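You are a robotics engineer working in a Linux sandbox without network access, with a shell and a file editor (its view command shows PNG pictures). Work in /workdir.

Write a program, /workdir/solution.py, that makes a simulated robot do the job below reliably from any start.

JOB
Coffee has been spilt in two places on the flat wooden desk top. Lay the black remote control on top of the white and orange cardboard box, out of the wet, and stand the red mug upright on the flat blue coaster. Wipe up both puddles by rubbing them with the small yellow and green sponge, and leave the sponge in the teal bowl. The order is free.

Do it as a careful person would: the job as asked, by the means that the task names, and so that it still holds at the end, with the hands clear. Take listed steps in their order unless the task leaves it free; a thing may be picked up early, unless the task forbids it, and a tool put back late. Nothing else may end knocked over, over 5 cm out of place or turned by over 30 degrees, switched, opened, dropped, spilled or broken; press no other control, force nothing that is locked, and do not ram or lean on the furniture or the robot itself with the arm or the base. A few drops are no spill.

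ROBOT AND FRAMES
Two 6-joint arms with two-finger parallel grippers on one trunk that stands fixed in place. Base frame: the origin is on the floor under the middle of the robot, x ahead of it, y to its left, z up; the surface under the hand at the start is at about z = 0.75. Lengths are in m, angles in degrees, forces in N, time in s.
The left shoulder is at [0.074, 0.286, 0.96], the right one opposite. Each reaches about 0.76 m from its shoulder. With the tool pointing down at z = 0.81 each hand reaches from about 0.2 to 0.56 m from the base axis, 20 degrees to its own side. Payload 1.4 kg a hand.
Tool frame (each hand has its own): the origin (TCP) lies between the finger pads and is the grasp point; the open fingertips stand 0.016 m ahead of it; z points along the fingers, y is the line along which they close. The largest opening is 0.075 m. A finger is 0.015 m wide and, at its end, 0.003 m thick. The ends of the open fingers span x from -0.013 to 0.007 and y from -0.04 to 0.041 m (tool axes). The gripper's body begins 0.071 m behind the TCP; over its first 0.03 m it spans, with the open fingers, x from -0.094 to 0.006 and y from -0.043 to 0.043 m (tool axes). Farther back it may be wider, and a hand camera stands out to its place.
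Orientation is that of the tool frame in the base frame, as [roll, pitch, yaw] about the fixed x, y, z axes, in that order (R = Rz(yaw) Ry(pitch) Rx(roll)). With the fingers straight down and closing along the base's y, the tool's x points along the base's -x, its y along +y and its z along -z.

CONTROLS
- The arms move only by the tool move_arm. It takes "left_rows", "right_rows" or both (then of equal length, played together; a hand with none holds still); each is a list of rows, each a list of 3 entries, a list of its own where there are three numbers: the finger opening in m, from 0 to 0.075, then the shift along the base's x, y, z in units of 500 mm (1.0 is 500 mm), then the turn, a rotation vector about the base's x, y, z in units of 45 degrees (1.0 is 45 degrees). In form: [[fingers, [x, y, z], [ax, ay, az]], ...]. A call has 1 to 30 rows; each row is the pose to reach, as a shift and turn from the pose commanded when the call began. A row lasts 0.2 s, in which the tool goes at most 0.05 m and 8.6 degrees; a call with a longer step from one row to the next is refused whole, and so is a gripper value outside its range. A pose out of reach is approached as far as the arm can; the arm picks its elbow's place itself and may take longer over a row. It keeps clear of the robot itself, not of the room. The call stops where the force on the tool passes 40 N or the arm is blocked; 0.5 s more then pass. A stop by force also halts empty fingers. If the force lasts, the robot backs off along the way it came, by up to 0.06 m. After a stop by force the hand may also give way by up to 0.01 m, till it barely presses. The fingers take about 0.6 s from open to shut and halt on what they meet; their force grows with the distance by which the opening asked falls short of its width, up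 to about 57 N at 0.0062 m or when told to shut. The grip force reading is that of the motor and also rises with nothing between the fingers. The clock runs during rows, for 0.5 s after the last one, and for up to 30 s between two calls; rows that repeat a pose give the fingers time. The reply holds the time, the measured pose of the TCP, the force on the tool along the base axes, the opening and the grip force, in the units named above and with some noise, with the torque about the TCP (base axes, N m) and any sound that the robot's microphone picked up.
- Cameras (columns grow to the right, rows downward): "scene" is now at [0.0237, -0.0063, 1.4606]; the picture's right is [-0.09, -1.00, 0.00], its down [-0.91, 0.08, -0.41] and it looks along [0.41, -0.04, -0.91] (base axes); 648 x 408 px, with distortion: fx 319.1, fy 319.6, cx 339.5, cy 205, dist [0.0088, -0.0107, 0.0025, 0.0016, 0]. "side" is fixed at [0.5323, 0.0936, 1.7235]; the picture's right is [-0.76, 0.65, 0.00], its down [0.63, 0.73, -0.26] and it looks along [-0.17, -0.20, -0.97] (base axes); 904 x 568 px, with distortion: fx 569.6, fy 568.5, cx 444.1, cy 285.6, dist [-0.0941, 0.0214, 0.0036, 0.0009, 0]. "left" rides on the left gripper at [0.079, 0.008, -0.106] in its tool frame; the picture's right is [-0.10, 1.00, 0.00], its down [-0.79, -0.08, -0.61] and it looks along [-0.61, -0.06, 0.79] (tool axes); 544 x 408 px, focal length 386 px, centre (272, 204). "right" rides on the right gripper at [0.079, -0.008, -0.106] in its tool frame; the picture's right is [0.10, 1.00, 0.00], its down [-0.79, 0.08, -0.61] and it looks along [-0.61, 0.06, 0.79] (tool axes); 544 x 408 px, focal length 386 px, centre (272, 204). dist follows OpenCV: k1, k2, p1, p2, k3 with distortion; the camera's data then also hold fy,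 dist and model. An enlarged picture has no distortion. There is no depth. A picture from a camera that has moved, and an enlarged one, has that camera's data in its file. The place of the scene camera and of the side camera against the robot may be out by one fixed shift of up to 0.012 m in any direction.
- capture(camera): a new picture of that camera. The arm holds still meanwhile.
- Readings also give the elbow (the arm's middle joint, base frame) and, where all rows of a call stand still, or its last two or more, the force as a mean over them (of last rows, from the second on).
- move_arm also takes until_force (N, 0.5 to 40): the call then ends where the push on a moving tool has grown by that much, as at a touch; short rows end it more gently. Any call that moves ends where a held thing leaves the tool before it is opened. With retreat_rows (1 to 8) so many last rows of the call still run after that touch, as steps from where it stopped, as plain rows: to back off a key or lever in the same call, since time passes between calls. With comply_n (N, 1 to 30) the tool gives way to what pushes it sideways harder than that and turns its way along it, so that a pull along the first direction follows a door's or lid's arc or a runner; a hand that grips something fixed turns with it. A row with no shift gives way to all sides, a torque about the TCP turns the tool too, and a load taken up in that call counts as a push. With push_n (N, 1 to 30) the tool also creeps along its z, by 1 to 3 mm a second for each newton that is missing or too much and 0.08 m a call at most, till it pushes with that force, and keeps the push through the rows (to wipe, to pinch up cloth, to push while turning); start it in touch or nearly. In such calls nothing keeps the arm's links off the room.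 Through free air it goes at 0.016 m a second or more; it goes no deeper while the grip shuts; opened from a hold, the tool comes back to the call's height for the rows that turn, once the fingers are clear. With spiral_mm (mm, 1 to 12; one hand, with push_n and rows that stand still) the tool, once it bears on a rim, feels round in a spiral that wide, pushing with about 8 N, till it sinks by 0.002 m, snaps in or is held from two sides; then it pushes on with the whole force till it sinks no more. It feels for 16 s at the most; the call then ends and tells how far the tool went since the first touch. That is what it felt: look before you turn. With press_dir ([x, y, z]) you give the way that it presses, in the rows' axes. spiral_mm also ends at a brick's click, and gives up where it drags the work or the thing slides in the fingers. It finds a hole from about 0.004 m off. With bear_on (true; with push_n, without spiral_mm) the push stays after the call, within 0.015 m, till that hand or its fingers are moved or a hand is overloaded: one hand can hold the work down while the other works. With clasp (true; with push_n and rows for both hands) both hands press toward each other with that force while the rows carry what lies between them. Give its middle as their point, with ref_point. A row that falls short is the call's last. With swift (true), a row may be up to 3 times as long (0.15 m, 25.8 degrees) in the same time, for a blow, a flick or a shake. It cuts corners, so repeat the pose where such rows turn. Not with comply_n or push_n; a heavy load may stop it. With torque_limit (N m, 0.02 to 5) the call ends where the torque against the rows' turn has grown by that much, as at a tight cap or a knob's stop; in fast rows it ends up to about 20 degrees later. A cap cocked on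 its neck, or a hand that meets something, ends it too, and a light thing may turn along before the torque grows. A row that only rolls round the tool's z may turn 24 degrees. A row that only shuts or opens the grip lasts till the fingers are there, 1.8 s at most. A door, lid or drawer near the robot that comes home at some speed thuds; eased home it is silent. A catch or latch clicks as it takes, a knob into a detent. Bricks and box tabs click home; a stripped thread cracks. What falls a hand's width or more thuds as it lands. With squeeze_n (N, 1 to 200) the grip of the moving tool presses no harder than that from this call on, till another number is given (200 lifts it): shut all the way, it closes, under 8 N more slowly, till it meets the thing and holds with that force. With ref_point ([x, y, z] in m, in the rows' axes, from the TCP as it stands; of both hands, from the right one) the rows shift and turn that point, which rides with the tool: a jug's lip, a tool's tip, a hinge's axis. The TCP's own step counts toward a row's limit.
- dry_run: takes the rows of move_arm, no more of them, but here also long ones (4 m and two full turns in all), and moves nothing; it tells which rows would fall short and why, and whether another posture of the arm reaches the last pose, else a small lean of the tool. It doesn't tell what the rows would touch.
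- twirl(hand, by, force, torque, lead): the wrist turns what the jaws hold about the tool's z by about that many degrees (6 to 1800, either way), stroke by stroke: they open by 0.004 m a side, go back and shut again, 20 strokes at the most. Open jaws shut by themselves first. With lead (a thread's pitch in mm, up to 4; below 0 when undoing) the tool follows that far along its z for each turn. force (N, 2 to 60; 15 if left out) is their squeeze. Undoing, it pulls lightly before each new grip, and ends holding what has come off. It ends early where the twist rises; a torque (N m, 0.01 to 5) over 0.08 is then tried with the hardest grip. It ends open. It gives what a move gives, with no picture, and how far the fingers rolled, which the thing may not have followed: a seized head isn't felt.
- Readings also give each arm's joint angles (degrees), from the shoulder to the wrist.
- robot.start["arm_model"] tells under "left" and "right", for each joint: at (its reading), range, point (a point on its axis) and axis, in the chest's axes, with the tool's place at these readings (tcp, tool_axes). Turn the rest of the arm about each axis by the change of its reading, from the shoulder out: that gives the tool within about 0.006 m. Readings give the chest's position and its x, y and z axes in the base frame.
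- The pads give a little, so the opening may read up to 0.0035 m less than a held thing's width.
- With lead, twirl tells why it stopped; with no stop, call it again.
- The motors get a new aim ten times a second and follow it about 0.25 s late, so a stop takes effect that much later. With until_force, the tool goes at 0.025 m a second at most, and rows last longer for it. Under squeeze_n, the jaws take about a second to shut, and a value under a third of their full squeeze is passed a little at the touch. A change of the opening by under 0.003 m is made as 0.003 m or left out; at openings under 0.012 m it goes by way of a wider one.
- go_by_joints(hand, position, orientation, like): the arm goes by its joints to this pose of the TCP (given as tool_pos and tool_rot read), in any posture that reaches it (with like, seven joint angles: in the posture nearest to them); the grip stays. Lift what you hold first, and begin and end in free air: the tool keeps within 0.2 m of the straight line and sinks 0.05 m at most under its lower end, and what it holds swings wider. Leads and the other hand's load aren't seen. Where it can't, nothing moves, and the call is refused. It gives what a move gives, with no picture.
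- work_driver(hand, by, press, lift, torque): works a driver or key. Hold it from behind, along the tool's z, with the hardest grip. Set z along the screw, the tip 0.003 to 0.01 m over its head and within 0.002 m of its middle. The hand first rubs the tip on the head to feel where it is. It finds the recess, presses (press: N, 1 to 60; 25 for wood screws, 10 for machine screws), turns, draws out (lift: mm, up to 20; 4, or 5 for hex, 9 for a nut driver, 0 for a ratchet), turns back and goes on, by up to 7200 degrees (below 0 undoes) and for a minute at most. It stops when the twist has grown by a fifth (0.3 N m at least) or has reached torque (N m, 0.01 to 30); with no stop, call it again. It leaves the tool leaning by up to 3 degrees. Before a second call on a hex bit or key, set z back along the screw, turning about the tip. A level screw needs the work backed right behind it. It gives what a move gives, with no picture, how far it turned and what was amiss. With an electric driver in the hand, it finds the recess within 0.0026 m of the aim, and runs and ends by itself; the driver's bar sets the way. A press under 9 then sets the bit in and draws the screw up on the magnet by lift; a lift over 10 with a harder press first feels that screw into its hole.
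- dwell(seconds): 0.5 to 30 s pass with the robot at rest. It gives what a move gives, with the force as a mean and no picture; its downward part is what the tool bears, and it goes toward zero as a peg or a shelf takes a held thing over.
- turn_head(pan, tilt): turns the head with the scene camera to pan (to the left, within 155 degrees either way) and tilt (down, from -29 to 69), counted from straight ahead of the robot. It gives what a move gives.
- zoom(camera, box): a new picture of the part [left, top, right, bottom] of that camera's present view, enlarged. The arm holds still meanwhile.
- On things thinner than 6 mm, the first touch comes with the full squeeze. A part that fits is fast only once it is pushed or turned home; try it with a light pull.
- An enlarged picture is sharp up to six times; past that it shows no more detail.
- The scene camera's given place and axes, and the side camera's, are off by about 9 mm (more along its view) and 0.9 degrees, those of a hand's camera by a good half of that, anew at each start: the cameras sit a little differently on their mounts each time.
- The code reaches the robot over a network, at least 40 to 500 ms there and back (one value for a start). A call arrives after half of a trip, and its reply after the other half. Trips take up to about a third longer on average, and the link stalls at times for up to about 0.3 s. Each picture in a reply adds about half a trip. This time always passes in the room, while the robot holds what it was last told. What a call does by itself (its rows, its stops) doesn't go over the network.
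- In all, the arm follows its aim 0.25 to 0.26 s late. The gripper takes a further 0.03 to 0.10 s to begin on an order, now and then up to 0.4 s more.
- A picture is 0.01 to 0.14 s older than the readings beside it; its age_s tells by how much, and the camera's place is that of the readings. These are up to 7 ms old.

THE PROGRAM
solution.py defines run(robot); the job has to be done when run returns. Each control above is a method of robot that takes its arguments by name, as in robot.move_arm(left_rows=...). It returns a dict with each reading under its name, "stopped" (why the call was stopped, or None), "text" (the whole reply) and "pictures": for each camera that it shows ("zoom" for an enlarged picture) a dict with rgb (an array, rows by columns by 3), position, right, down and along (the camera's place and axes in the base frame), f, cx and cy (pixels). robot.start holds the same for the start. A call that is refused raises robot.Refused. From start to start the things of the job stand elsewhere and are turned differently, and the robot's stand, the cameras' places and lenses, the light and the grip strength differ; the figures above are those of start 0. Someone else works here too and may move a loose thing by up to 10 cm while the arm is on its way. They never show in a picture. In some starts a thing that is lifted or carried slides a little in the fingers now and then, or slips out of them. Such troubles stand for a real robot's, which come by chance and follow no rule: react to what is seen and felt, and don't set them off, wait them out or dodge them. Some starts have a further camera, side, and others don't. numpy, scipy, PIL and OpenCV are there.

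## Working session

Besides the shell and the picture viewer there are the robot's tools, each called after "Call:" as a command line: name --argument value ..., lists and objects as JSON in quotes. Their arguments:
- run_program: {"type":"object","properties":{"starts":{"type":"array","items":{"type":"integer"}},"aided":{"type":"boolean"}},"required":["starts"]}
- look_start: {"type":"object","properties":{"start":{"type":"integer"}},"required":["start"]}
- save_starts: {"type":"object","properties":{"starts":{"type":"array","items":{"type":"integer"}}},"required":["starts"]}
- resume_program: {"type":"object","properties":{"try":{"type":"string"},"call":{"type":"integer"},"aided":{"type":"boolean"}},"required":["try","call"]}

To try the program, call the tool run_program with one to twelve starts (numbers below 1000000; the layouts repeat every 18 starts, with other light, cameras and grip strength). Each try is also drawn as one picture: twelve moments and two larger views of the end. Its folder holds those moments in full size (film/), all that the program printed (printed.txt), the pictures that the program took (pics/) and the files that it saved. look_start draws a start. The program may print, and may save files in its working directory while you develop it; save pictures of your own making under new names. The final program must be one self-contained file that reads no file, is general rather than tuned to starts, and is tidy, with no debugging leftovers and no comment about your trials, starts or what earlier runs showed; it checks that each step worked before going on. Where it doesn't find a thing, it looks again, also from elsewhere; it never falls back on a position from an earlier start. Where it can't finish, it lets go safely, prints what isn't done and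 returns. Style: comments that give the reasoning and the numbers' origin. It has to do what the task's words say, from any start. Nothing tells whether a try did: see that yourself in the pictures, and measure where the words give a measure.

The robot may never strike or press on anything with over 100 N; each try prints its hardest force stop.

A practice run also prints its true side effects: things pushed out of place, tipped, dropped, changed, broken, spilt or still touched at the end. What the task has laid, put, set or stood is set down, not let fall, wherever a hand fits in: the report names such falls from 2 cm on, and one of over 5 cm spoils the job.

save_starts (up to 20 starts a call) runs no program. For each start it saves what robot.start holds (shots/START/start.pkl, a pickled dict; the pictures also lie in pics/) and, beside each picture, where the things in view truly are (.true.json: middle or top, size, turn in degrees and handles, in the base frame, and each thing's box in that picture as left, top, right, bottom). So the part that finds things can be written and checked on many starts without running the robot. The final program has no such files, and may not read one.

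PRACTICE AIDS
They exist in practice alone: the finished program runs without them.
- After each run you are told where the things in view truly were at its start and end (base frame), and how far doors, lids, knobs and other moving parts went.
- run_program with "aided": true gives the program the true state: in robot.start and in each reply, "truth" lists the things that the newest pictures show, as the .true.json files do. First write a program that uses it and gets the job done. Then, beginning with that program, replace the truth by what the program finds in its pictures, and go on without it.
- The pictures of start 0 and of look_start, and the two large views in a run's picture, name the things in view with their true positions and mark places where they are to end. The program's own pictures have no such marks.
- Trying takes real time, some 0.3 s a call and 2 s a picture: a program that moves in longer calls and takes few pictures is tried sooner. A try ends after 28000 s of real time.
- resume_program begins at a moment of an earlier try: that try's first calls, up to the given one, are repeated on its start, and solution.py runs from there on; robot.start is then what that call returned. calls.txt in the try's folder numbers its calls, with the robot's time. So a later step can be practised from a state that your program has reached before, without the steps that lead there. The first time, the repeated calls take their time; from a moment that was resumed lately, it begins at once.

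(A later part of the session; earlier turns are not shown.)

View /workdir/dev/a.png

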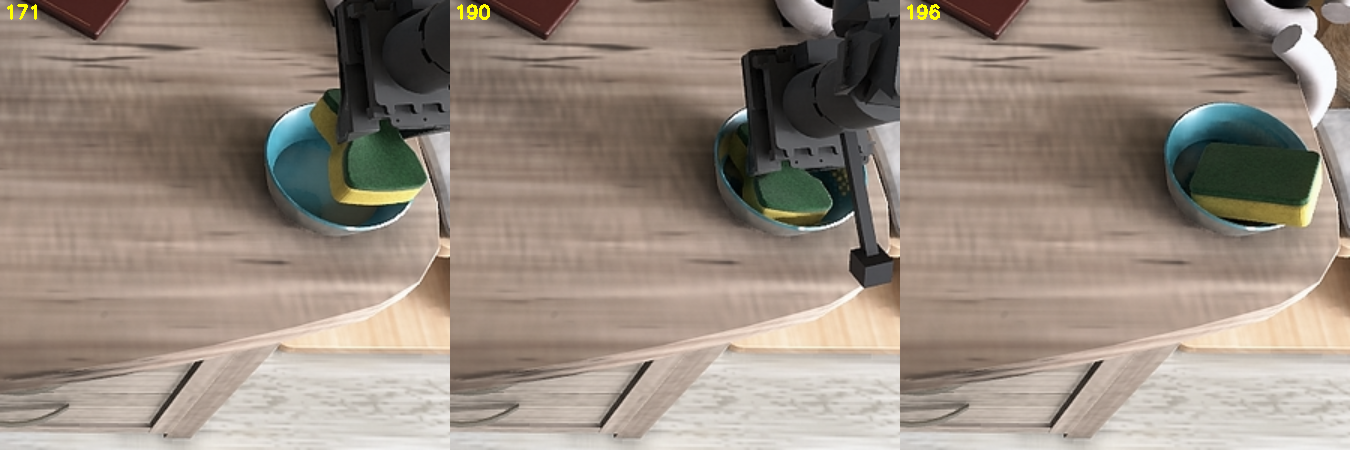

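```bash
cd /workdir; wc -l src/*.py; cat src/a_head.py; cat src/b_vision.py
```

```text
   51 src/a_head.py
  423 src/b_vision.py
  353 src/c_arm.py
  156 src/d_desk.py
  169 src/e_plan.py
  342 src/f_job.py
 1494 total
"""Tidy the desk: mug onto the coaster, remote onto the box, wipe up, sponge into the bowl."""
import itertools
import re
from collections import Counter
from dataclasses import dataclass, replace

import cv2
import numpy as np
from scipy.ndimage import map_coordinates
from scipy.optimize import least_squares
from scipy.spatial.transform import Rotation

UP = np.array([0.0, 0.0, 1.0])
DESK_Z = 0.75                  # top of the desk
MAT_Z = 0.753                  # top of the black desk mat
WORK_X = (0.18, 0.82)          # the part of the desk where the things of the job are sought
WORK_Y = (-0.50, 0.45)
OPEN = 0.075                   # widest opening of the fingers


class Setback(Exception):
    """A step did not work out; the hand is put in order and the desk looked over again."""


def turn(vector):
    """Rotation matrix for a rotation vector in degrees."""
    return Rotation.from_rotvec(vector, degrees=True).as_matrix()


def turn_between(start, end):
    """Rotation vector (degrees, base axes) that takes one orientation to another."""
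    return Rotation.from_matrix(end @ start.T).as_rotvec(degrees=True)


def along(yaw):
    """Level unit vector that points to the given yaw."""
    return np.array([np.cos(np.radians(yaw)), np.sin(np.radians(yaw)), 0.0])


def bearing(vector):
    return np.degrees(np.arctan2(vector[1], vector[0]))


def wrap(angle, period=360.0):
    return (angle + period / 2) % period - period / 2


def level_gap(a, b):
    """Distance between two points as seen from above."""
    return float(np.hypot(a[0] - b[0], a[1] - b[1]))


# ------------------------------------------------------------------------------ the things

@dataclass(frozen=True)
class Shape:
    """An upright block with rounded corners, known by its looks. Sizes are measured, in m."""
    looks: str                 # one or more kinds of evidence, see View.evidence
    length: float
    width: float
    height: float
    corner: float
    bevel: float = 0.0         # how much is cut off its level edges

    @property
    def is_round(self):
        return self.corner >= self.length / 2

    def ring(self, z, inset=0.0):
        """The block's level section at height z, in its own axes."""
        radius = max(self.corner - inset, 0.0)
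        a, b = self.length / 2 - inset - radius, self.width / 2 - inset - radius
        steps = np.linspace(0, 90, 9 if self.is_round else 4)
        return np.array([(sx * a, sy * b, z) + radius * along(90 * quarter + step)
                         for quarter, (sx, sy) in enumerate([(1, 1), (-1, 1), (-1, -1), (1, -1)])
                         for step in steps])


MUG = Shape("red", 0.078, 0.078, 0.095, 0.039)
COASTER = Shape("blue", 0.110, 0.090, 0.014, 0.001, 0.001)
BOX = Shape("carton", 0.170, 0.095, 0.060, 0.001)
REMOTE = Shape("dark smooth", 0.180, 0.040, 0.018, 0.007, 0.004)
BOWL = Shape("teal", 0.132, 0.132, 0.041, 0.066)
SPONGE = Shape("foam", 0.094, 0.064, 0.032, 0.006, 0.002)
SPONGE_ON_EDGE = Shape("foam", 0.094, 0.032, 0.064, 0.004, 0.002)
WALLET = Shape("leather", 0.100, 0.069, 0.013, 0.004, 0.002)
# Middle line of the mug's handle: (distance from the mug's axis, height).
HANDLE = np.array([(0.048, 0.081), (0.060, 0.081), (0.070, 0.070), (0.072, 0.055),
                   (0.066, 0.040), (0.050, 0.028)])
HANDLE_RADIUS = 0.008


@dataclass
class Thing:
    """A shape at a place. For the mug, yaw is the way its handle points."""
    shape: Shape
    foot: np.ndarray           # middle of its underside
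    yaw: float = 0.0
    support: float = 0.0       # share of its outline in view that the picture bore out

    @property
    def top(self):
        return self.foot[2] + self.shape.height

    def place(self, own):
        return own @ turn(self.yaw * UP).T + self.foot

    def own(self, points):
        return (points - self.foot) @ turn(self.yaw * UP)

    def shifted(self, shift):
        return replace(self, foot=self.foot + shift)

    def corners(self):
        s = self.shape
        return self.place(np.vstack([s.ring(0, s.bevel), s.ring(s.bevel),
                                     s.ring(s.height - s.bevel), s.ring(s.height, s.bevel)]))

    def handle(self):
        return self.place(np.c_[HANDLE[:, 0], np.zeros(len(HANDLE)), HANDLE[:, 1]])

    def balls(self):
        """Its surface as balls (x, y, z, r), close enough together to keep it off other things."""
        s = self.shape
        line = s.ring(0)
        ends = np.cumsum(np.linalg.norm(line - np.roll(line, 1, axis=0), axis=1))
        marks = np.arange(0, ends[-1], 0.015)
        ring = np.stack([np.interp(marks, ends, line[:, k], period=ends[-1]) for k in range(3)], axis=1)
        points = self.place(np.vstack([ring + z * UP for z in np.linspace(0, s.height, 3)]))
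        balls = np.c_[points, np.zeros(len(points))]
        return np.vstack([balls, np.c_[self.handle(), np.full(len(HANDLE), HANDLE_RADIUS)]]) if s is MUG else balls

    def covers(self, point, margin=0.0):
        """Whether a point lies over the thing, at least a margin within its outline."""
        s, own = self.shape, np.abs(self.own(point))
        if s.is_round:
            return np.hypot(own[0], own[1]) < s.corner - margin
        return own[0] < s.length / 2 - margin and own[1] < s.width / 2 - margin

    def handle_gap(self, points):
        return np.linalg.norm(points[:, None] - self.handle(), axis=2).min(axis=1) - HANDLE_RADIUS

    def gap(self, points):
        """Distance of each point from the thing; below zero inside it."""
        s, own = self.shape, self.own(points)
        flat = np.abs(own[..., :2]) - (s.length / 2 - s.corner, s.width / 2 - s.corner)
        side = (np.linalg.norm(np.maximum(flat, 0), axis=-1)
                + np.minimum(flat.max(axis=-1), 0) - s.corner)
        above = own[..., 2] - s.height
        gap = np.hypot(np.maximum(side, 0), np.maximum(above, 0)) + np.minimum(np.maximum(side, above), 0)
        return np.minimum(gap, self.handle_gap(points)) if s is MUG else gap

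    def border(self, view):
        """Closed line in space round the part of the thing that shows its colour."""
        if self.shape is BOWL:         # its outer wall mirrors the desk, so only the rim counts
            return self.place(BOWL.ring(BOWL.height))
        if self.shape is not MUG:
            corners = self.corners()
            hull = cv2.convexHull(view.project(corners).astype(np.float32), returnPoints=False)
            return corners[hull.ravel()]
        # The mug is white inside, so only the near half of its wall is red.
        radius = MUG.corner
        half = np.degrees(np.arccos(min(radius / max(level_gap(view.pos, self.foot), 1e-3), 0.9)))
        arc = np.array([along(bearing(view.pos - self.foot) + a) for a in np.linspace(-half, half, 19)])
        return self.foot + np.vstack([arc * (radius - 0.002) + 0.002 * UP,
                                      arc[-1] * radius + 0.012 * UP,
                                      arc[-1] * radius + (MUG.height - 0.002) * UP,
                                      arc[-2:0:-1] * (radius - 0.001) + MUG.height * UP,
                                      arc[0] * radius + (MUG.height - 0.002) * UP,
                                      arc[0] * radius + 0.012 * UP])


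# ------------------------------------------------------------------------------ seeing

WOOD = np.array([1.15, 1.0, 0.885])    # the desk's red, green and blue where the box looks white


def white_balance(pixels):
    """Gains for red, green and blue that take a camera's colour cast out, judged by the desk's wood."""
    pixels = pixels.reshape(-1, 1, 3).astype(np.float32) / 255
    hue, sat, val = cv2.split(cv2.cvtColor(pixels, cv2.COLOR_RGB2HSV))
    wood = pixels[(hue > 5) & (hue < 60) & (sat > 0.1) & (sat < 0.48) & (val > 0.35) & (val < 0.97)]
    if len(wood) < 1000:
        return np.ones(3)
    colour = np.median(wood, axis=0)
    return WOOD * colour[1] / colour


class View:
    """A picture without distortion (a hand's, or an enlarged one) and where it was taken from."""

    def __init__(self, picture, gains=(1.0, 1.0, 1.0)):
        self.rgb = picture["rgb"]
        self.size = np.array(self.rgb.shape[1::-1])
        self.f = picture["f"]
        self.centre = np.array([picture["cx"], picture["cy"]]) - 0.5    # counted in pixel middles
        self.pos = np.array(picture["position"], float)
        self.axes = Rotation.from_matrix(
            np.array([picture["right"], picture["down"], picture["along"]]).T).as_matrix()
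        self.hidden = np.zeros(self.rgb.shape[:2], np.uint8)            # where something is in the way
        balanced = np.where(self.rgb < 255, np.minimum(self.rgb * np.array(gains) / 255, 1), 1)   # glare stays white
        smooth = cv2.GaussianBlur(balanced.astype(np.float32), (0, 0), 0.8)
        self.hue, self.sat, self.val = cv2.split(cv2.cvtColor(smooth, cv2.COLOR_RGB2HSV))

    def project(self, points):
        own = (points - self.pos) @ self.axes
        return own[..., :2] / np.maximum(own[..., 2:], 0.01) * self.f + self.centre

    def on_level(self, pixels, z):
        """Where the pixels' rays meet the level plane at height z."""
        flat = (np.asarray(pixels, float) - self.centre) / self.f
        rays = np.concatenate([flat, np.ones_like(flat[..., :1])], axis=-1) @ self.axes.T
        return self.pos + rays * (z - self.pos[2]) / np.minimum(rays[..., 2:], -1e-3)

    def scale(self, point):
        """Pixels per metre at a point."""
        return self.f / max((point - self.pos) @ self.axes[:, 2], 0.03)

    def cover(self, points, margin=0):
        """Mask of the pixels that the points' hull takes up, widened by a margin in pixels."""
        hull = cv2.convexHull(np.clip(self.project(points), -3000, 3000).round().astype(np.int32))
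        mask = cv2.fillConvexPoly(np.zeros_like(self.hidden), hull, 1)
        return cv2.polylines(mask, [hull], True, 1, 2 * margin + 1)

    def hide(self, points, margin=3):
        self.hidden |= self.cover(points, margin)

    def reveal(self, *colours):
        """The arm is marked generously; where these colours show, on both sides of an edge, it isn't there."""
        plain = np.max([self.evidence(colour) for colour in colours], axis=0).astype(np.uint8)
        self.hidden &= 1 - cv2.erode(cv2.dilate(plain, np.ones((9, 9), np.uint8)), np.ones((15, 15), np.uint8))

    def sees(self, pixels):
        inside = np.all((pixels > 2) & (pixels < self.size - 3), axis=-1)
        return inside & (pick(self.hidden, pixels) == 0)

    def evidence(self, colour):
        """A map that is higher by about 1 on a thing of this colour than around it.

        The bounds lie well outside the spread of hue and saturation that light and
        cameras cause, and between the colours that are alike (mug and wallet, box and
        coffee, bowl and coaster).
        """
        hue, sat, val = self.hue, self.sat, self.val
        if colour == "dark":           # the remote is at least three times darker than wood or box
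            return -np.log(val + 0.06) / np.log(3.0)
        if colour == "smooth":         # on the mat it is no darker, but has less than half of its grain
            log = np.log(self.rgb.mean(axis=2, dtype=np.float32) + 8)
            grain = np.abs(cv2.GaussianBlur(log, (0, 0), 0.8) - cv2.GaussianBlur(log, (0, 0), 1.6))
            grain = cv2.erode(cv2.blur(grain, (7, 7)), np.ones((11, 11), np.uint8))
            dark = (val < 0.35) & (sat < 0.35) & (self.hidden == 0)
            smooth = dark & (grain < 0.5 * np.percentile(np.r_[grain[dark], 0.0], 60))
            return 0.7 * cv2.morphologyEx(smooth.astype(np.float32), cv2.MORPH_CLOSE, np.ones((7, 7)))

        def tint(low, high, least_sat, least_val):
            return ((hue - low) % 360 < high - low) & (sat > least_sat) & (val > least_val)

        if colour == "deep red":
            mask = tint(-15, 11, 0.62, 0.12)
        elif colour == "red":          # toward its outline the glaze mirrors the room and pales
            mask = tint(-15, 11, 0.27, 0.12)
        elif colour == "key":
            mask = tint(-20, 12, 0.42, 0.15)
        elif colour == "blue":
            mask = tint(204, 240, 0.25, 0.30)
        elif colour == "teal":
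            mask = tint(160, 203, 0.18, 0.10)
        elif colour == "foam":         # green, yellow, or yellow that is washed out by glare
            mask = tint(75, 165, 0.18, 0.08) | tint(40, 75, 0.35, 0.12) | tint(48, 75, 0.15, 0.85)
        elif colour == "leather":
            mask = tint(-20, 15, 0.28, 0.06) & (sat < 0.66) & (val < 0.6)
        elif colour == "coffee":
            mask = tint(14, 39, 0.50, 0.06) & (val < 0.62)
        elif colour == "orange":
            mask = tint(14, 42, 0.50, 0.55)
        else:                          # carton: orange or white
            mask = tint(14, 42, 0.50, 0.45) | ((sat < 0.14) & (val > 0.42))
        return mask.astype(np.float32)


def pick(image, pixels):
    """Values of an image at the nearest pixels."""
    u = np.clip(np.rint(pixels[..., 0]).astype(int), 0, image.shape[1] - 1)
    v = np.clip(np.rint(pixels[..., 1]).astype(int), 0, image.shape[0] - 1)
    return image[v, u]


def outline(view, thing, count=120):
    """Points evenly spread along a thing's border in the picture, and their outward normals."""
    line = thing.border(view)
    line = np.vstack([line, line[:1]])
    pixels = view.project(line)
    sides = np.diff(pixels, axis=0)
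    length = np.linalg.norm(sides, axis=1) + 1e-9
    ends = np.cumsum(np.linalg.norm(np.diff(line, axis=0), axis=1) + 1e-9)
    marks = (np.arange(count) + 0.5) / count * ends[-1]
    index = np.searchsorted(ends, marks)
    points = np.stack([np.interp(marks, np.r_[0, ends], line[:, k]) for k in range(3)], axis=1)
    sense = np.sign(cv2.contourArea(pixels.astype(np.float32), oriented=True))
    normals = (sense * np.c_[sides[:, 1], -sides[:, 0]] / length[:, None])[index]
    if thing.shape is MUG:             # no edge shows where the handle, red as well, is in the way
        handle = thing.handle()
        handle = handle[(handle - thing.foot) @ along(bearing(thing.foot - view.pos)) < MUG.corner]
        apart = np.linalg.norm(view.project(points)[:, None] - view.project(handle), axis=2)
        free = np.all(apart > 1.5 * HANDLE_RADIUS * view.scale(thing.foot), axis=1)
        return points[free], normals[free]
    return points, normals


def share_in_view(view, thing):
    return view.sees(view.project(outline(view, thing)[0])).mean()


def borne_out(view, thing):
    """The share of a fit's whole outline, hidden parts included, that the picture bears out."""
    return thing.support * share_in_view(view, thing)


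def trace_edges(contrast, pixels, normals, reach):
    """Along each normal, the best step within reach: its place and its strength from 0 to 1."""
    offsets = np.arange(-reach, reach + 0.1, 0.5)
    spots = pixels + offsets[:, None, None] * normals
    steps = np.clip(contrast(spots, normals), 0, None)
    best = (steps * (1 - 0.3 * np.abs(offsets[:, None]) / reach)).argmax(axis=0)
    near = np.abs(offsets[:, None] - offsets[best]) <= 3
    weights = steps ** 2 * near + 1e-9
    shift = (weights * offsets[:, None]).sum(axis=0) / weights.sum(axis=0)
    return pixels + shift[:, None] * normals, np.minimum(steps[best, np.arange(len(best))], 1.0)


def sample(image, pixels):
    return map_coordinates(image, [pixels[..., 1], pixels[..., 0]], order=1, mode="nearest")


def softened(miss, limit):
    """Misses that count less and less beyond the limit, so that stray edges do no harm."""
    return miss / np.sqrt(1 + (miss / limit) ** 2)


def search(view, guess, span, yaws, rise=0.0):
    """Slide, turn and raise the guess over a grid, and keep the place where its outline fits best."""
    step = 0.004
    depth = max(step * view.scale(guess.foot), 2.0)
    maps = [cv2.GaussianBlur(view.evidence(kind), (0, 0), depth / 2) for kind in guess.shape.looks.split()]
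    shifts = np.array(list(itertools.product(*(np.arange(-far, far + step / 2, step) for far in (span, span, rise)))))
    best, best_score = guess, -np.inf
    for yaw in yaws:
        points, normals = outline(view, replace(guess, yaw=yaw), 60)
        pixels = view.project(points + shifts[:, None])
        steps = np.max([pick(each, pixels - depth * normals) - pick(each, pixels + depth * normals)
                        for each in maps], axis=0)
        # An edge that should show and doesn't counts against a place; of equals, the nearest wins.
        score = ((np.clip(steps, -1, 1) - 0.3) * view.sees(pixels)).mean(axis=1) - np.linalg.norm(shifts, axis=1) / 2
        if score.max() > best_score:
            best_score = score.max()
            best = replace(guess, foot=guess.foot + shifts[score.argmax()], yaw=yaw)
    return best


def refine(view, guess, slack=0.05, twist=20.0, rise=0.0, lean=0.0, pivot=None):
    """Fit a thing's outline to the edges in the picture.

    slack (m), twist (degrees) and rise (m) say how unsure the guess's place, yaw and height
    are. A hand's camera leans by some degrees more than it reads; with lean (degrees) and a
    pivot (the TCP) that is fitted too, so that the result is right relative to the fingers.
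    Returns the thing and the lean as a rotation vector.
    """
    maps = [view.evidence(kind) for kind in guess.shape.looks.split()]
    spread = np.array([slack, slack, rise, 0.0 if guess.shape.is_round else twist, lean, lean])
    pivot = guess.foot if pivot is None else pivot

    def contrast(spots, normals):
        return np.max([sample(each, spots - 2 * normals) - sample(each, spots + 2 * normals) for each in maps], axis=0)

    def posed(state):
        change = state * spread
        thing = replace(guess, foot=guess.foot + change[:3], yaw=guess.yaw + change[3])
        return thing, np.r_[change[4:], 0.0]

    def shown(points, tip):
        return view.project((points - pivot) @ turn(tip) + pivot)

    state = np.zeros(6)
    wide = max(0.007 * view.scale(guess.foot), 5.0)
    for reach in (wide, wide, wide * 0.6, 5.0, 4.0):
        thing, tip = posed(state)
        points, normals = outline(view, thing)
        own = thing.own(points)
        edges, strength = trace_edges(contrast, shown(points, tip), normals, reach)
        weight = strength * view.sees(edges) * (strength > 0.3)

        def misses(state):
            thing, tip = posed(state)
            return ((shown(thing.place(own), tip) - edges) * normals).sum(axis=1)

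        # Neighbouring edge points err together, so each counts as if it were 3 px uncertain.
        state = least_squares(
            lambda s: np.r_[weight * softened(misses(s), reach / 2) / 3, s], state).x
    thing, tip = posed(state)
    matched = (weight > 0) & (np.abs(misses(state)) < max(2.0, wide / 4))
    visible = view.sees(shown(thing.place(own), tip))
    thing.support = matched.sum() / max(visible.sum(), len(own) / 3)
    return thing, tip


def blobs(view, mask, z, least_area, most_area=1.0):
    """Patches of a mask over the work area, largest first, each as its points at height z.

    Streaks, such as the mat's green hem, are left out: a patch has to be at least half as
    wide as a square of the least area.
    """
    width = max(int(0.55 * np.sqrt(least_area) * view.scale(view.on_level(view.centre, z))) | 1, 3)
    mask = (mask > 0.5).astype(np.uint8) & (1 - view.hidden)
    mask = cv2.morphologyEx(mask, cv2.MORPH_OPEN, np.ones((width, width), np.uint8))
    count, labels, stats, middles = cv2.connectedComponentsWithStats(mask)
    found = []
    for k in np.argsort(-stats[1:, cv2.CC_STAT_AREA]) + 1:
        middle = view.on_level(middles[k], z)
        area = stats[k, cv2.CC_STAT_AREA] / view.scale(middle) ** 2
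        if (least_area <= area <= most_area and WORK_X[0] < middle[0] < WORK_X[1]
                and WORK_Y[0] < middle[1] < WORK_Y[1]):
            found.append(view.on_level(np.argwhere(labels == k)[:, ::-1], z))
    return found


def seek(view, guess, span, twist=90.0):
    """The best fit within a span (m) and a twist (degrees) of the guess."""
    steps = 0 if guess.shape.is_round else int(twist / 7.5)
    return refine(view, search(view, guess, span, guess.yaw + 7.5 * np.arange(-steps, steps + 1)))[0]


def find(view, shape, z, placed=lambda fit: fit):
    """The best fit of a shape, sought round the patches of its colour.

    It is taken to stand at height z; placed may put each fit on whatever it lies on.
    """
    level = z + shape.height / 2
    if shape is REMOTE:     # by its red key, or as a smooth dark patch, should it lie keys down
        seeds = [(patch, 0.08) for patch in blobs(view, view.evidence("key"), level, 3e-5, 3e-4)[:4]]
        seeds += [(patch, 0.03) for patch in blobs(view, view.evidence("smooth"), level, 1.5e-3, 1.1e-2)[:3]]
    elif shape is BOX:      # white is everywhere, so by its orange end
        seeds = [(patch, 0.07) for patch in blobs(view, view.evidence("orange"), level, 5e-4)[:3]]
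    else:
        colour = "deep red" if shape is MUG else shape.looks
        seeds = [(patch, 0.04) for patch in blobs(view, view.evidence(colour), level, 3e-4)[:3]]
    fits = [placed(seek(view, Thing(shape, np.r_[patch.mean(axis=0)[:2], z]), span)) for patch, span in seeds]
    if shape is REMOTE:     # much else is dark and has straight edges, so it has to show nearly whole
        fits = [fit for fit in fits if borne_out(view, fit) > 0.62]
    return max(fits, key=lambda thing: thing.support, default=Thing(shape, np.zeros(3)))


def in_line(view, thing, z):
    """The thing as standing at another height along the same line of sight."""
    half = thing.shape.height / 2
    return replace(thing, foot=view.on_level(view.project(thing.foot + half * UP), z + half) - half * UP)


def at_level(view, thing, z):
    """The thing fitted anew as standing at another height."""
    return seek(view, in_line(view, thing, z), 0.012, 0.0)


def find_handle(view, mug):
    """Turn the mug to where most of its handle falls on red outside of its body."""
    red = cv2.GaussianBlur(view.evidence("red"), (0, 0), 1.5)
    body = view.cover(mug.corners(), 2)
    yaws = np.arange(-180.0, 180.0, 4.0)
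    scores = []
    for yaw in yaws:
        pixels = view.project(replace(mug, yaw=yaw).handle())
        scores.append(((pick(red, pixels) - 0.3) * (pick(body, pixels) == 0)).sum())
    scores = np.convolve(np.tile(scores, 3), np.ones(3), "same")[len(yaws):2 * len(yaws)]
    return replace(mug, yaw=float(yaws[scores.argmax()]))
```

```bash
cd /workdir; cat src/c_arm.py; cat src/d_desk.py
```

```text
# ------------------------------------------------------------------------------ the arms

@dataclass(frozen=True)
class Pose:
    """A place of the TCP. The fingers point down, leaning forward by tilt toward heading."""
    pos: np.ndarray
    heading: float
    tilt: float

    @property
    def axes(self):
        return turn(self.heading * UP) @ turn([0, -self.tilt, 0]) @ np.diag([-1.0, 1.0, -1.0])

    def shifted(self, shift):
        return replace(self, pos=self.pos + shift)

    def at_height(self, z):
        return replace(self, pos=np.r_[self.pos[:2], z])


@dataclass(frozen=True)
class Hold:
    """How a thing sits in the fingers."""
    name: str
    shape: Shape
    foot: np.ndarray           # from the TCP: ahead along the heading, to the left, up
    yaw: float                 # from the heading
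    tilt: float
    opening: float             # of the fingers before taking it and after letting go
    aside: float = 0.0         # how far to the left of the grip the open fingers come down

    def thing_at(self, pose):
        return Thing(self.shape, pose.pos + turn(pose.heading * UP) @ self.foot, pose.heading + self.yaw)

    def pose_for(self, foot, heading):
        return Pose(foot - turn(heading * UP) @ self.foot, heading, self.tilt)


# A finger, measured in the hands' own pictures: at each z of the tool, the x of its
# slanted edge and its thickness. Its straight edge lies at x = 0.006.
FINGER_Z = np.array([0.016, 0.008, 0.0, -0.010, -0.020, -0.030, -0.040, -0.055])
FINGER_X = np.array([-0.0046, -0.0126, -0.0193, -0.0257, -0.0322, -0.0385, -0.047, -0.066])
FINGER_THICK = np.array([0.0027, 0.0033, 0.0042, 0.0055, 0.0087, 0.013, 0.017, 0.021])
TIP_DROP = 0.016               # the fingertips lie this far below the TCP, at any tilt used here
WRIST_LINK = 0.074
LEAST_BEND = 22.0              # with a straighter elbow, neither place nor force is read truly
# Folded up, the hand meets its own upper arm: the wrist's pitch, and the most that the elbow
# may then read (both in degrees, as dry_run tells them).
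FOLD = ((-24, -5, 16, 20, 27, 35, 49, 73, 88), (175, 169, 163, 157, 151, 145, 139, 133, 130))


def finger(side, width):
    """Corner points of one finger in the tool's axes."""
    return np.array([(x, side * (width / 2 + out), z)
                     for z, slant, thick in zip(FINGER_Z, FINGER_X, FINGER_THICK)
                     for x in (0.006, slant) for out in (0.0, thick)])


def finger_edges(width):
    """The lines along which a hand's camera sees the fingers end, in the tool's axes."""
    lines = []
    for side in (-1, 1):
        z = np.linspace(0.014, -0.022, 20)
        lines.append(np.c_[np.interp(-z, -FINGER_Z, FINGER_X), np.full(20, side * width / 2), z])
        z = np.linspace(0.015, -0.038, 24)
        lines.append(np.c_[np.interp(-z, [-0.016, 0.0], [0.004, 0.006]),
                           side * (width / 2 + np.interp(-z, -FINGER_Z, FINGER_THICK)), z])
        lines.append(np.array([(0.003, side * (width / 2 + out), 0.016) for out in (0.0008, 0.002)]))
    return lines


class Arm:
    """One arm: its reach, its soft joints and its hand's camera."""

    def __init__(self, robot, side):
        self.robot, self.side = robot, side
        self.outward = 1.0 if side == "left" else -1.0
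        model = robot.start["arm_model"][side]
        joints = np.array(model["point"]) + robot.start["chest position"]
        self.base, shoulder, _, elbow, wrist = joints[:5]
        self.shoulder_z, self.shoulder_out = shoulder[2], level_gap(shoulder, self.base)
        self.upper, self.fore = np.linalg.norm(elbow - shoulder), np.linalg.norm(wrist - elbow)
        self.read(robot.start)
        # Rows count from the pose last commanded, so that pose is kept as the aim. The trim
        # is how far the aim has to lie off the wanted pose to make up for sag and friction.
        self.aim_pos, self.aim_axes = self.pos, self.axes
        self.pose = Pose(self.pos, bearing(-self.axes[:, 0]), 0.0)
        self.trim_pos, self.trim_turn = np.zeros(3), np.zeros(3)
        self.opening = OPEN
        self.gains = white_balance(robot.start["pictures"][side]["rgb"])
        self.mount = np.zeros(6)       # error of the camera's mount: shift (m) and turn (degrees)
        self.offset = np.zeros(3)      # where this hand finds things, less where the head sees them
        self.load = None               # the Hold of what it has taken up
        self.taken_from = None

    def read(self, reply):
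        self.pos = np.array(reply[self.side + "_tool_pos"], float)
        self.axes = Rotation.from_euler("xyz", reply[self.side + "_tool_rot"], degrees=True).as_matrix()
        self.width = reply[self.side + "_width"]
        self.squeeze = reply[self.side + "_gripper_force"]
        self.elbow = np.array(reply[self.side + "_elbow"], float)

    # -- reach and room

    def wrist(self, pos, axes):
        """The wrist's pitch joint, the way from it toward the hand, and the way the arm points."""
        # From the arm model: the last two axes cross here, WRIST_LINK beyond the pitch joint.
        centre = pos + axes @ (-0.044, 0.0, -0.166)
        out = along(bearing(centre - self.base))
        link = out * (axes[:, 2] @ out) + UP * axes[2, 2]
        link /= np.linalg.norm(link)
        return centre - WRIST_LINK * link, link, out

    def drawn_in(self, pos, axes):
        """The place, drawn toward the shoulder if need be so that the elbow stays bent."""
        wrist, _, out = self.wrist(pos, axes)
        longest_squared = (self.upper ** 2 + self.fore ** 2
                           + 2 * self.upper * self.fore * np.cos(np.radians(LEAST_BEND)))
        farthest = self.shoulder_out + np.sqrt(longest_squared - (wrist[2] - self.shoulder_z) ** 2)
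        return pos - out * max((wrist - self.base) @ out - farthest, 0.0)

    def posture(self, pose):
        """The margin (degrees) to the nearest end of a joint, and balls (x, y, z, r) round the wrist."""
        axes = pose.axes
        wrist, link, out = self.wrist(pose.pos, axes)
        centre, across = wrist + WRIST_LINK * link, np.cross(UP, out)
        ahead, high = (wrist - self.base) @ out - self.shoulder_out, wrist[2] - self.shoulder_z
        cosine = (ahead ** 2 + high ** 2 - self.upper ** 2 - self.fore ** 2) / (2 * self.upper * self.fore)
        bend = np.arccos(np.clip(cosine, -1, 1))
        lift = np.arctan2(ahead, high) - np.arctan2(self.fore * np.sin(bend),
                                                    self.upper + self.fore * np.cos(bend))
        elbow = np.degrees(bend) + 13.75                   # the elbow reads 13.75 when straight
        pitch = 180 - np.degrees(np.arctan2(link @ out, -link[2]) + lift) - elbow
        front = np.cross(link, across)
        roll = np.degrees(np.arctan2(axes[:, 1] @ front, axes[:, 1] @ np.cross(front, axes[:, 2])))
        sway = np.degrees(np.arcsin(axes[:, 2] @ across))
        # Near full stretch a degree of the elbow is worth under a millimetre of reach, so it counts half.
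        margin = min((np.degrees(bend) - LEAST_BEND) / 2, np.interp(pitch, *FOLD) - elbow, 88 - abs(pitch),
                     88 - abs(sway), 118 - abs(roll), 88 + np.degrees(lift),
                     (level_gap(centre, self.base) - 0.10) * 500)
        balls = np.array([np.r_[centre, 0.035], np.r_[centre + 0.055 * front, 0.037], np.r_[wrist, 0.045]])
        return margin, balls

    def body(self, pose, width):
        """The hand and wrist at a pose as balls (x, y, z, r): (fingers, all the rest)."""
        fingers = np.vstack([finger(-1, width), finger(1, width)])
        rest = np.array([(x, y, -0.076, 0.005) for x in (0.006, -0.094) for y in (-0.043, 0.043)]
                        + [(x, 0.008 * self.outward, -0.117, r)
                           for x, r in ((0.0, 0.01), (0.03, 0.008), (0.055, 0.008), (0.081, 0.017))])
        axes = pose.axes
        rest[:, :3] = rest[:, :3] @ axes.T + pose.pos
        return (np.c_[fingers @ axes.T + pose.pos, np.zeros(len(fingers))],
                np.vstack([rest, self.posture(pose)[1]]))

    def hide_in(self, view):
        """Mark the arm where it stands in the way of the head's camera."""
        fingers, rest = self.body(self.pose, self.width)
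        hand, camera, (centre, front, wrist) = rest[:4], rest[4:8], rest[8:]
        elbow = np.r_[self.elbow, 0.055]
        shoulder = np.r_[self.base[:2], self.shoulder_z, 0.06]
        ring = np.array([along(yaw) for yaw in range(0, 360, 30)]) @ view.axes.T
        for part in (fingers[:32], fingers[32:], camera, [*hand, centre, front],
                     [front, wrist], [wrist, elbow], [elbow, shoulder]):
            view.hide(np.vstack([ball[:3] + (ball[3] + 0.008) * ring for ball in part]) - self.offset, 0)

    def facing(self, pos, heading):
        """The heading, counted so that it lies within half a turn of the arm's own direction."""
        own = bearing(pos - self.base)
        return own + wrap(heading - own)

    def polar(self, pose):
        """A pose as the arm sees it: its swing, radius and height, its heading from the swing, its tilt."""
        swing = bearing(pose.pos - self.base)
        return np.array([swing, level_gap(pose.pos, self.base), pose.pos[2], pose.heading - swing, pose.tilt])

    def from_polar(self, swing, radius, z, heading, tilt):
        return Pose(self.base + radius * along(swing), swing + heading, tilt).at_height(z)

    def course(self, start, end, pace):
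        """Poses about pace metres apart that lead to the end. They swing round the shoulder, and so stay in reach."""
        turning = np.hypot(end.heading - start.heading, end.tilt - start.tilt)
        rows = int(max(np.linalg.norm(end.pos - start.pos) / pace, turning / min(pace * 300, 7.0))) + 1
        return [self.from_polar(*mix) for mix in np.linspace(self.polar(start), self.polar(end), rows + 1)[1:]]

    # -- moving

    def play(self, poses):
        """Command poses, one a row, with the trim added."""
        trim = turn(self.trim_turn)
        aims = [(self.drawn_in(pose.pos + self.trim_pos, trim @ pose.axes), trim @ pose.axes) for pose in poses]
        for _ in range(60):
            # Short calls keep every row's turn well below half a turn, where it would be ambiguous.
            aims = self.within_limits(aims)
            aims = aims[self.send(aims[:20]):]
            if not aims:
                self.pose = poses[-1]
                return
        self.halt("it is stopped again and again")

    def within_limits(self, aims):
        """The same way, with rows put in where a step is over the robot's 0.05 m or 8.6 degrees."""
        rows, last = [], (self.aim_pos, self.aim_axes)
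        for pos, axes in aims:
            twist = turn_between(last[1], axes)
            parts = int(max(np.linalg.norm(pos - last[0]) / 0.048, np.linalg.norm(twist) / 8.2)) + 1
            rows += [(last[0] + (pos - last[0]) * k / parts, turn(twist * k / parts) @ last[1])
                     for k in range(1, parts + 1)]
            last = pos, axes
        return rows

    def send(self, aims):
        """One call of the robot. Returns how many of the rows are done."""
        rows = [[float(self.opening), ((pos - self.aim_pos) / 0.5).tolist(),
                 (turn_between(self.aim_axes, axes) / 45).tolist()] for pos, axes in aims]
        try:
            reply = self.robot.move_arm(**{self.side + "_rows": rows})
        except self.robot.Refused as refusal:
            self.halt(refusal)
        self.read(reply)
        stop = reply["stopped"] or ("out of reach" if "out of reach" in reply["text"] else None)
        if not stop:
            self.aim_pos, self.aim_axes = aims[-1]
            return len(aims)
        # After a stop, or a row that fell short, the robot takes the place that it got to as its command.
        came_from = self.aim_pos
        self.aim_pos, self.aim_axes = self.pos, self.axes
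        row = re.search(r"row (\d+)", stop)
        # A soft thing that gives in the grip can pass for lost; the grip itself knows better.
        if row and "left the tool" in stop and (self.holds() or self.opening > self.width + 0.003):
            return int(row.group(1)) - 1
        if "blocked" in stop and len(aims) > 1:            # don't stay leaning on whatever it is
            back = came_from - self.pos
            self.send([(self.pos + back * min(0.04 / (np.linalg.norm(back) + 1e-6), 1.0), self.axes)])
        self.halt(stop)

    def halt(self, reason):
        self.pose = Pose(self.pos, self.facing(self.pos, bearing(self.axes[:, 1]) - 90),
                         np.degrees(np.arccos(np.clip(-self.axes[2, 2], -1, 1))))
        self.drop_trim()
        raise Setback(f"the {self.side} arm was stopped: {reason}")

    def check_aim(self):
        """Empty and in free air the hand rests within 8 mm of its aim; if not, the aim was lost track of."""
        if np.linalg.norm(self.pos - self.aim_pos) > 0.008:
            self.aim_pos, self.aim_axes = self.pos, self.axes
            self.play([self.pose])

    def carried(self):
        """The held thing, where the head should see it by the readings."""
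        return self.load.thing_at(replace(self.pose, pos=self.pos - self.offset))

    def holds(self):
        """Whether the fingers press on something: empty, they shut fully or read next to no force."""
        return self.width > 0.003 and self.squeeze > 2.0

    def move(self, end, pace=0.03):
        self.play(self.course(self.pose, end, pace))

    def make_up(self):
        """The soft joints stop short of the aim, most of all under a load; add what is missing to the trim."""
        self.trim_pos = self.trim_pos + self.pose.pos - self.pos
        self.trim_turn = self.trim_turn + turn_between(self.axes, self.pose.axes)
        self.play([self.pose])

    def sink(self, floor, press, step):
        """Go straight down to a height, or until something bears the hand. Returns whether it does.

        All joints keep turning the same way, so their friction drags the hand by the same
        amount at each step; making up for it keeps the hand on its line within a millimetre.
        The force reading is mostly that friction, but the arm is a spring of about 0.45 N/mm.
        Friction alone holds the hand above its aim by 16 mm per metre of reach at the most,
        so a lag that exceeds this by press (m) tells of a touch.
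        """
        most = 0.016 * level_gap(self.pos, self.base) + press
        while self.pos[2] > floor + 0.001:
            self.trim_pos = self.trim_pos + np.clip(self.pose.pos - self.pos, -0.008, 0.008) * (1, 1, 0)
            self.play([self.pose.shifted(-np.clip(self.pos[2] - floor, 0.002, step) * UP)])
            lag = self.pos - self.aim_pos
            if lag[2] > most or np.linalg.norm(lag[:2]) > 0.024:
                return True
        return False

    def relax(self, press):
        """Aim at the very place where the hand is, so that it doesn't spring when it lets go."""
        self.drop_trim()
        self.play([replace(self.pose, pos=self.pos - press * UP)])

    def drop_trim(self):
        self.trim_pos, self.trim_turn = np.zeros(3), np.zeros(3)

    def set_opening(self, opening):
        self.opening = opening
        self.play([self.pose] * 2)

    # -- the hand's camera

    def take(self):
        return View(self.robot.capture(camera=self.side)["pictures"][self.side], self.gains)

    def look(self, lean=(0.0, 0.0, 0.0)):
        """A picture from the hand, with the fingers marked and its mount and lean put right."""
        view = self.take()
        view.pos = view.pos + view.axes @ self.mount[:3]
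        view.axes = view.axes @ turn(self.mount[3:])
        for side in (-1, 1):
            points = finger(side, self.width) @ self.axes.T + self.pos
            view.hide(points[:20], 5)
            view.hide(points[16:], 5)
        view.pos, view.axes = self.pos + turn(lean) @ (view.pos - self.pos), turn(lean) @ view.axes
        return view

    def calibrate(self, shots):
        """Find how the camera sits on its mount, from where the open fingers show in its pictures.

        A shot is (view, TCP, tool axes). The fingers stay put while the background changes,
        so the mean of the pictures' edges shows them alone.
        """
        view, pos, axes = shots[0]
        lines = [(line @ axes.T + pos - view.pos) @ view.axes for line in finger_edges(OPEN)]
        logs = [cv2.GaussianBlur(np.log(shot[0].rgb.astype(np.float32) + 12), (0, 0), 1.0) for shot in shots]

        def shown(points, shift):
            moved = points - shift
            return moved[..., :2] / moved[..., 2:] * view.f + view.centre

        def contrast(spots, normals):
            steps = [np.linalg.norm(pick(log, spots + 1.5 * normals) - pick(log, spots - 1.5 * normals), axis=-1)
                     for log in logs]
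            return np.mean(np.tanh(np.array(steps) / 0.5), axis=0)

        tangents = np.vstack([np.gradient(shown(line, 0.0), axis=0) for line in lines])
        normals = tangents[:, ::-1] * (1, -1) / np.linalg.norm(tangents, axis=1, keepdims=True)
        points = np.vstack(lines)
        # The mount is out by about 3 mm across the view and 6 mm along it: search four times as far.
        across = np.arange(-0.012, 0.0121, 0.0008)
        best, best_score = np.zeros(3), -1.0
        for depth in np.arange(-0.026, 0.0261, 0.0015):
            shifts = np.array([(x, y, depth) for x in across for y in across])
            score = contrast(shown(points, shifts[:, None]), normals).mean(axis=1)
            if score.max() > best_score:
                best, best_score = shifts[score.argmax()], score.max()
        edges, strength = trace_edges(contrast, shown(points, best), normals, 3.0)
        spread = np.array([0.004, 0.004, 0.008, 0.3, 0.3, 0.3])

        def misses(state):
            mount = state * spread
            miss = ((shown((points - mount[:3]) @ turn(mount[3:]), 0.0) - edges) * normals).sum(axis=1)
            return np.r_[strength * softened(miss, 1.5), state]

        self.mount = least_squares(misses, np.r_[best, 0, 0, 0] / spread).x * spread
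        return best_score



# ------------------------------------------------------------------------------ the desk

SURE = 0.4                     # a thing counts as found where this much of its outline is borne out
NAMES = {"mug", "coaster", "remote", "box", "sponge", "bowl", "wallet"}
SPONGE_IN_BOWL = 0.012         # the bowl's curved wall keeps the sponge this high above the desk
# The robot's own black platform ends at x = 0.15 and stands up to 0.12 m above the desk.
PLATFORM = Thing(Shape("", 0.60, 0.96, 0.12, 0.001), np.array([-0.15, 0.0, DESK_Z]))


class Desk:
    """The things and the coffee, as the head's camera sees them."""

    def __init__(self, robot, arms):
        self.robot, self.arms = robot, arms
        self.nearer = 0.0      # how much nearer to the desk the camera is than it reads
        self.things = {}
        self.puddles = []      # each as points on the desk, as it was before any wiping
        robot.turn_head(pan=0.0, tilt=58.0)
        self.whole = View(robot.capture(camera="scene")["pictures"]["scene"])
        ahead = self.whole.cover(np.array([(x, y, DESK_Z) for x in (0.3, 0.75) for y in (-0.25, 0.1)]))
        self.gains = white_balance(self.whole.rgb[ahead > 0])

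    def picture(self, middle, reach):
        """An enlarged picture of what lies within reach (m) of a point, with the arms marked."""
        half = reach * self.whole.scale(middle) * self.whole.size / self.whole.size[1]
        half = np.minimum(half, self.whole.size / 2)
        centre = np.clip(self.whole.project(middle), half, self.whole.size - half)
        box = [int(round(edge)) for edge in np.r_[centre - half, centre + half]]
        view = View(self.robot.zoom(camera="scene", box=box)["pictures"]["zoom"], self.gains)
        view.pos = view.pos + self.nearer * self.whole.axes[:, 2]
        view.hide(PLATFORM.corners() + (0.025, 0, 0))
        for arm in self.arms:
            arm.hide_in(view)
        return view

    def overview(self):
        return self.picture(np.array([0.46, -0.02, DESK_Z]), 0.29)

    def calibrate(self):
        """The camera's distance is out by up to 3 cm, which the size of box and bowl shows."""
        view = self.overview()
        misses = []
        for shape, z in ((BOX, MAT_Z), (BOWL, DESK_Z)):
            sized = refine(view, find(view, shape, z), rise=0.02)[0]
            if sized.support > 0.6:
                misses.append((sized.foot[2] - z) / -self.whole.axes[2, 2])
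        self.nearer = float(np.clip(np.mean(misses), -0.04, 0.04)) if misses else 0.0

    def sight(self, view):
        """The things that a picture shows, by name, and the names of those whose last place it shows empty."""
        found, gone = {}, set()

        def note(name, *fits):
            best, kept = max(fits, key=lambda thing: thing.support), None
            if name in self.things and self.things[name].support:
                # Partly hidden, a thing can fit wrongly. So it stays where it was unless clearly more
                # speaks for another place, and much more if that is farther than anybody moves it.
                kept = refine(view, self.things[name], slack=0.0, twist=0.0)[0]
                needed = max(borne_out(view, kept) + 0.1, 0.5 * (level_gap(best.foot, kept.foot) > 0.13))
                if kept.support > 0.65 or borne_out(view, best) < needed:
                    best = kept
            if best.support > SURE:
                found[name] = best
            elif kept and kept.support < 0.25 and share_in_view(view, kept) > 0.6:
                gone.add(name)
            return found.get(name, self.things.get(name))

        def lies_on(fit, base, z):
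            return base and base.covers(in_line(view, fit, z).foot)

        def placed(fit):
            """Remote and sponge are so low that what shows in line with box or bowl must lie there."""
            for base, z in ((box, MAT_Z + BOX.height), (bowl, DESK_Z + SPONGE_IN_BOWL)):
                if lies_on(fit, base, z):
                    return at_level(view, fit, z)
            return fit

        box, bowl = note("box", find(view, BOX, MAT_Z)), note("bowl", find(view, BOWL, DESK_Z))
        note("wallet", find(view, WALLET, DESK_Z))
        remotes = [find(view, REMOTE, DESK_Z, placed)]
        if "box" in found:     # there a large dark patch can only be the remote, even if the mat hides an edge
            dark = (view.val < 0.3) * view.cover(box.place(BOX.ring(BOX.height)))
            remotes += [seek(view, Thing(REMOTE, np.r_[patch.mean(axis=0)[:2], box.top]), 0.024)
                        for patch in blobs(view, dark, box.top + REMOTE.height / 2, 2e-3)]
        remote = note("remote", *remotes)
        if "remote" in found and remote.foot[2] > MAT_Z:           # lying on the box, it hides much of its outline
            view.hide(remote.corners())
            box = note("box", find(view, BOX, MAT_Z))
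        sponge = note("sponge", *(find(view, shape, DESK_Z, placed) for shape in (SPONGE, SPONGE_ON_EDGE)))
        if bowl and ("sponge" not in found or bowl.covers(sponge.foot)):
            # The bowl's wall mirrors the sponge and so blurs its outline; there its colour has to tell.
            for patch in blobs(view, view.evidence("foam"), DESK_Z + 0.03, 2.5e-3):
                if bowl.covers(patch.mean(axis=0), 0.04):
                    found["sponge"] = Thing(SPONGE, bowl.foot + SPONGE_IN_BOWL * UP)
        mug = refine(view, find_handle(view, find(view, MUG, MAT_Z)))[0]
        mug = note("mug", mug, placed(mug))                        # it may also stand behind the box
        for name in {"mug", "box"} & set(found):
            view.hide(found[name].corners())
        coaster = note("coaster", find(view, COASTER, MAT_Z))
        if "mug" in found and lies_on(mug, coaster, MAT_Z + COASTER.height) and mug.foot[2] < coaster.top:
            found["mug"] = in_line(view, mug, coaster.top)
        return found, gone

    def survey(self, view=None, names=NAMES, by_head=True):
        """Look the desk over. What is hidden keeps its last place; returns the names of what shows."""
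        view = view or self.overview()
        for arm in self.arms:
            if arm.load:
                view.hide(arm.carried().balls()[:, :3], 6)
                names = names - {arm.load.name}
        found, gone = self.sight(view)
        self.things = {name: thing for name, thing in self.things.items() if name not in gone & names}
        # What only a hand has seen is left without support, so that the head won't take it for gone.
        self.things.update({name: replace(found[name], support=found[name].support * by_head)
                            for name in names & set(found)})
        return names & set(found)

    def place_of(self, name):
        if name not in self.things:
            raise Setback(f"the {name} is gone from its place")
        return self.things[name]

    def has_changed(self, arm):
        """Whether a new survey shows something moved, or gone from its place, that may now be in a hand's way."""
        near = {name: thing for name, thing in self.things.items() if level_gap(thing.foot, arm.pos) < 0.28}
        self.survey()
        return any(name not in self.things or level_gap(was.foot, self.things[name].foot) > 0.012
                   for name, was in near.items())

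    def bare(self, view):
        """The picture with all things marked, so that only the open desk is left."""
        for thing in self.things.values():
            view.hide(thing.balls()[:, :3], 4)
        return view

    def find_puddles(self, view):
        """Make the puddles up to two, from the patches of coffee colour that have pale wood all round them."""
        rated = []
        for patch in blobs(self.bare(view), view.evidence("coffee"), DESK_Z, 4e-4, 0.015):
            middle = patch.mean(axis=0)
            ring = view.project(middle + (np.ptp(patch, axis=0).max() / 2 + 0.012)
                                * np.array([along(yaw) for yaw in range(0, 360, 10)]))
            wood = view.sees(ring) & (pick(view.sat, ring) < 0.4) & (pick(view.val, ring) > 0.3)
            if wood.mean() > 0.5 and all(level_gap(middle, known.mean(axis=0)) > 0.06 for known in self.puddles):
                rated.append((wood.mean() * len(patch), patch))
        self.puddles = (self.puddles + [patch for _, patch in sorted(rated, key=lambda entry: -entry[0])])[:2]

    def still_wet(self, puddle):
        """The points round a puddle's place that show coffee, down to a thin film."""
        middle = puddle.mean(axis=0)
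        view = self.bare(self.picture(middle, 0.09))
        near = view.cover(puddle, int(0.03 * view.scale(middle))) > 0
        patches = blobs(view, view.evidence("coffee") * near, DESK_Z, 8e-6)
        return np.vstack(patches + [np.zeros((0, 3))])
```

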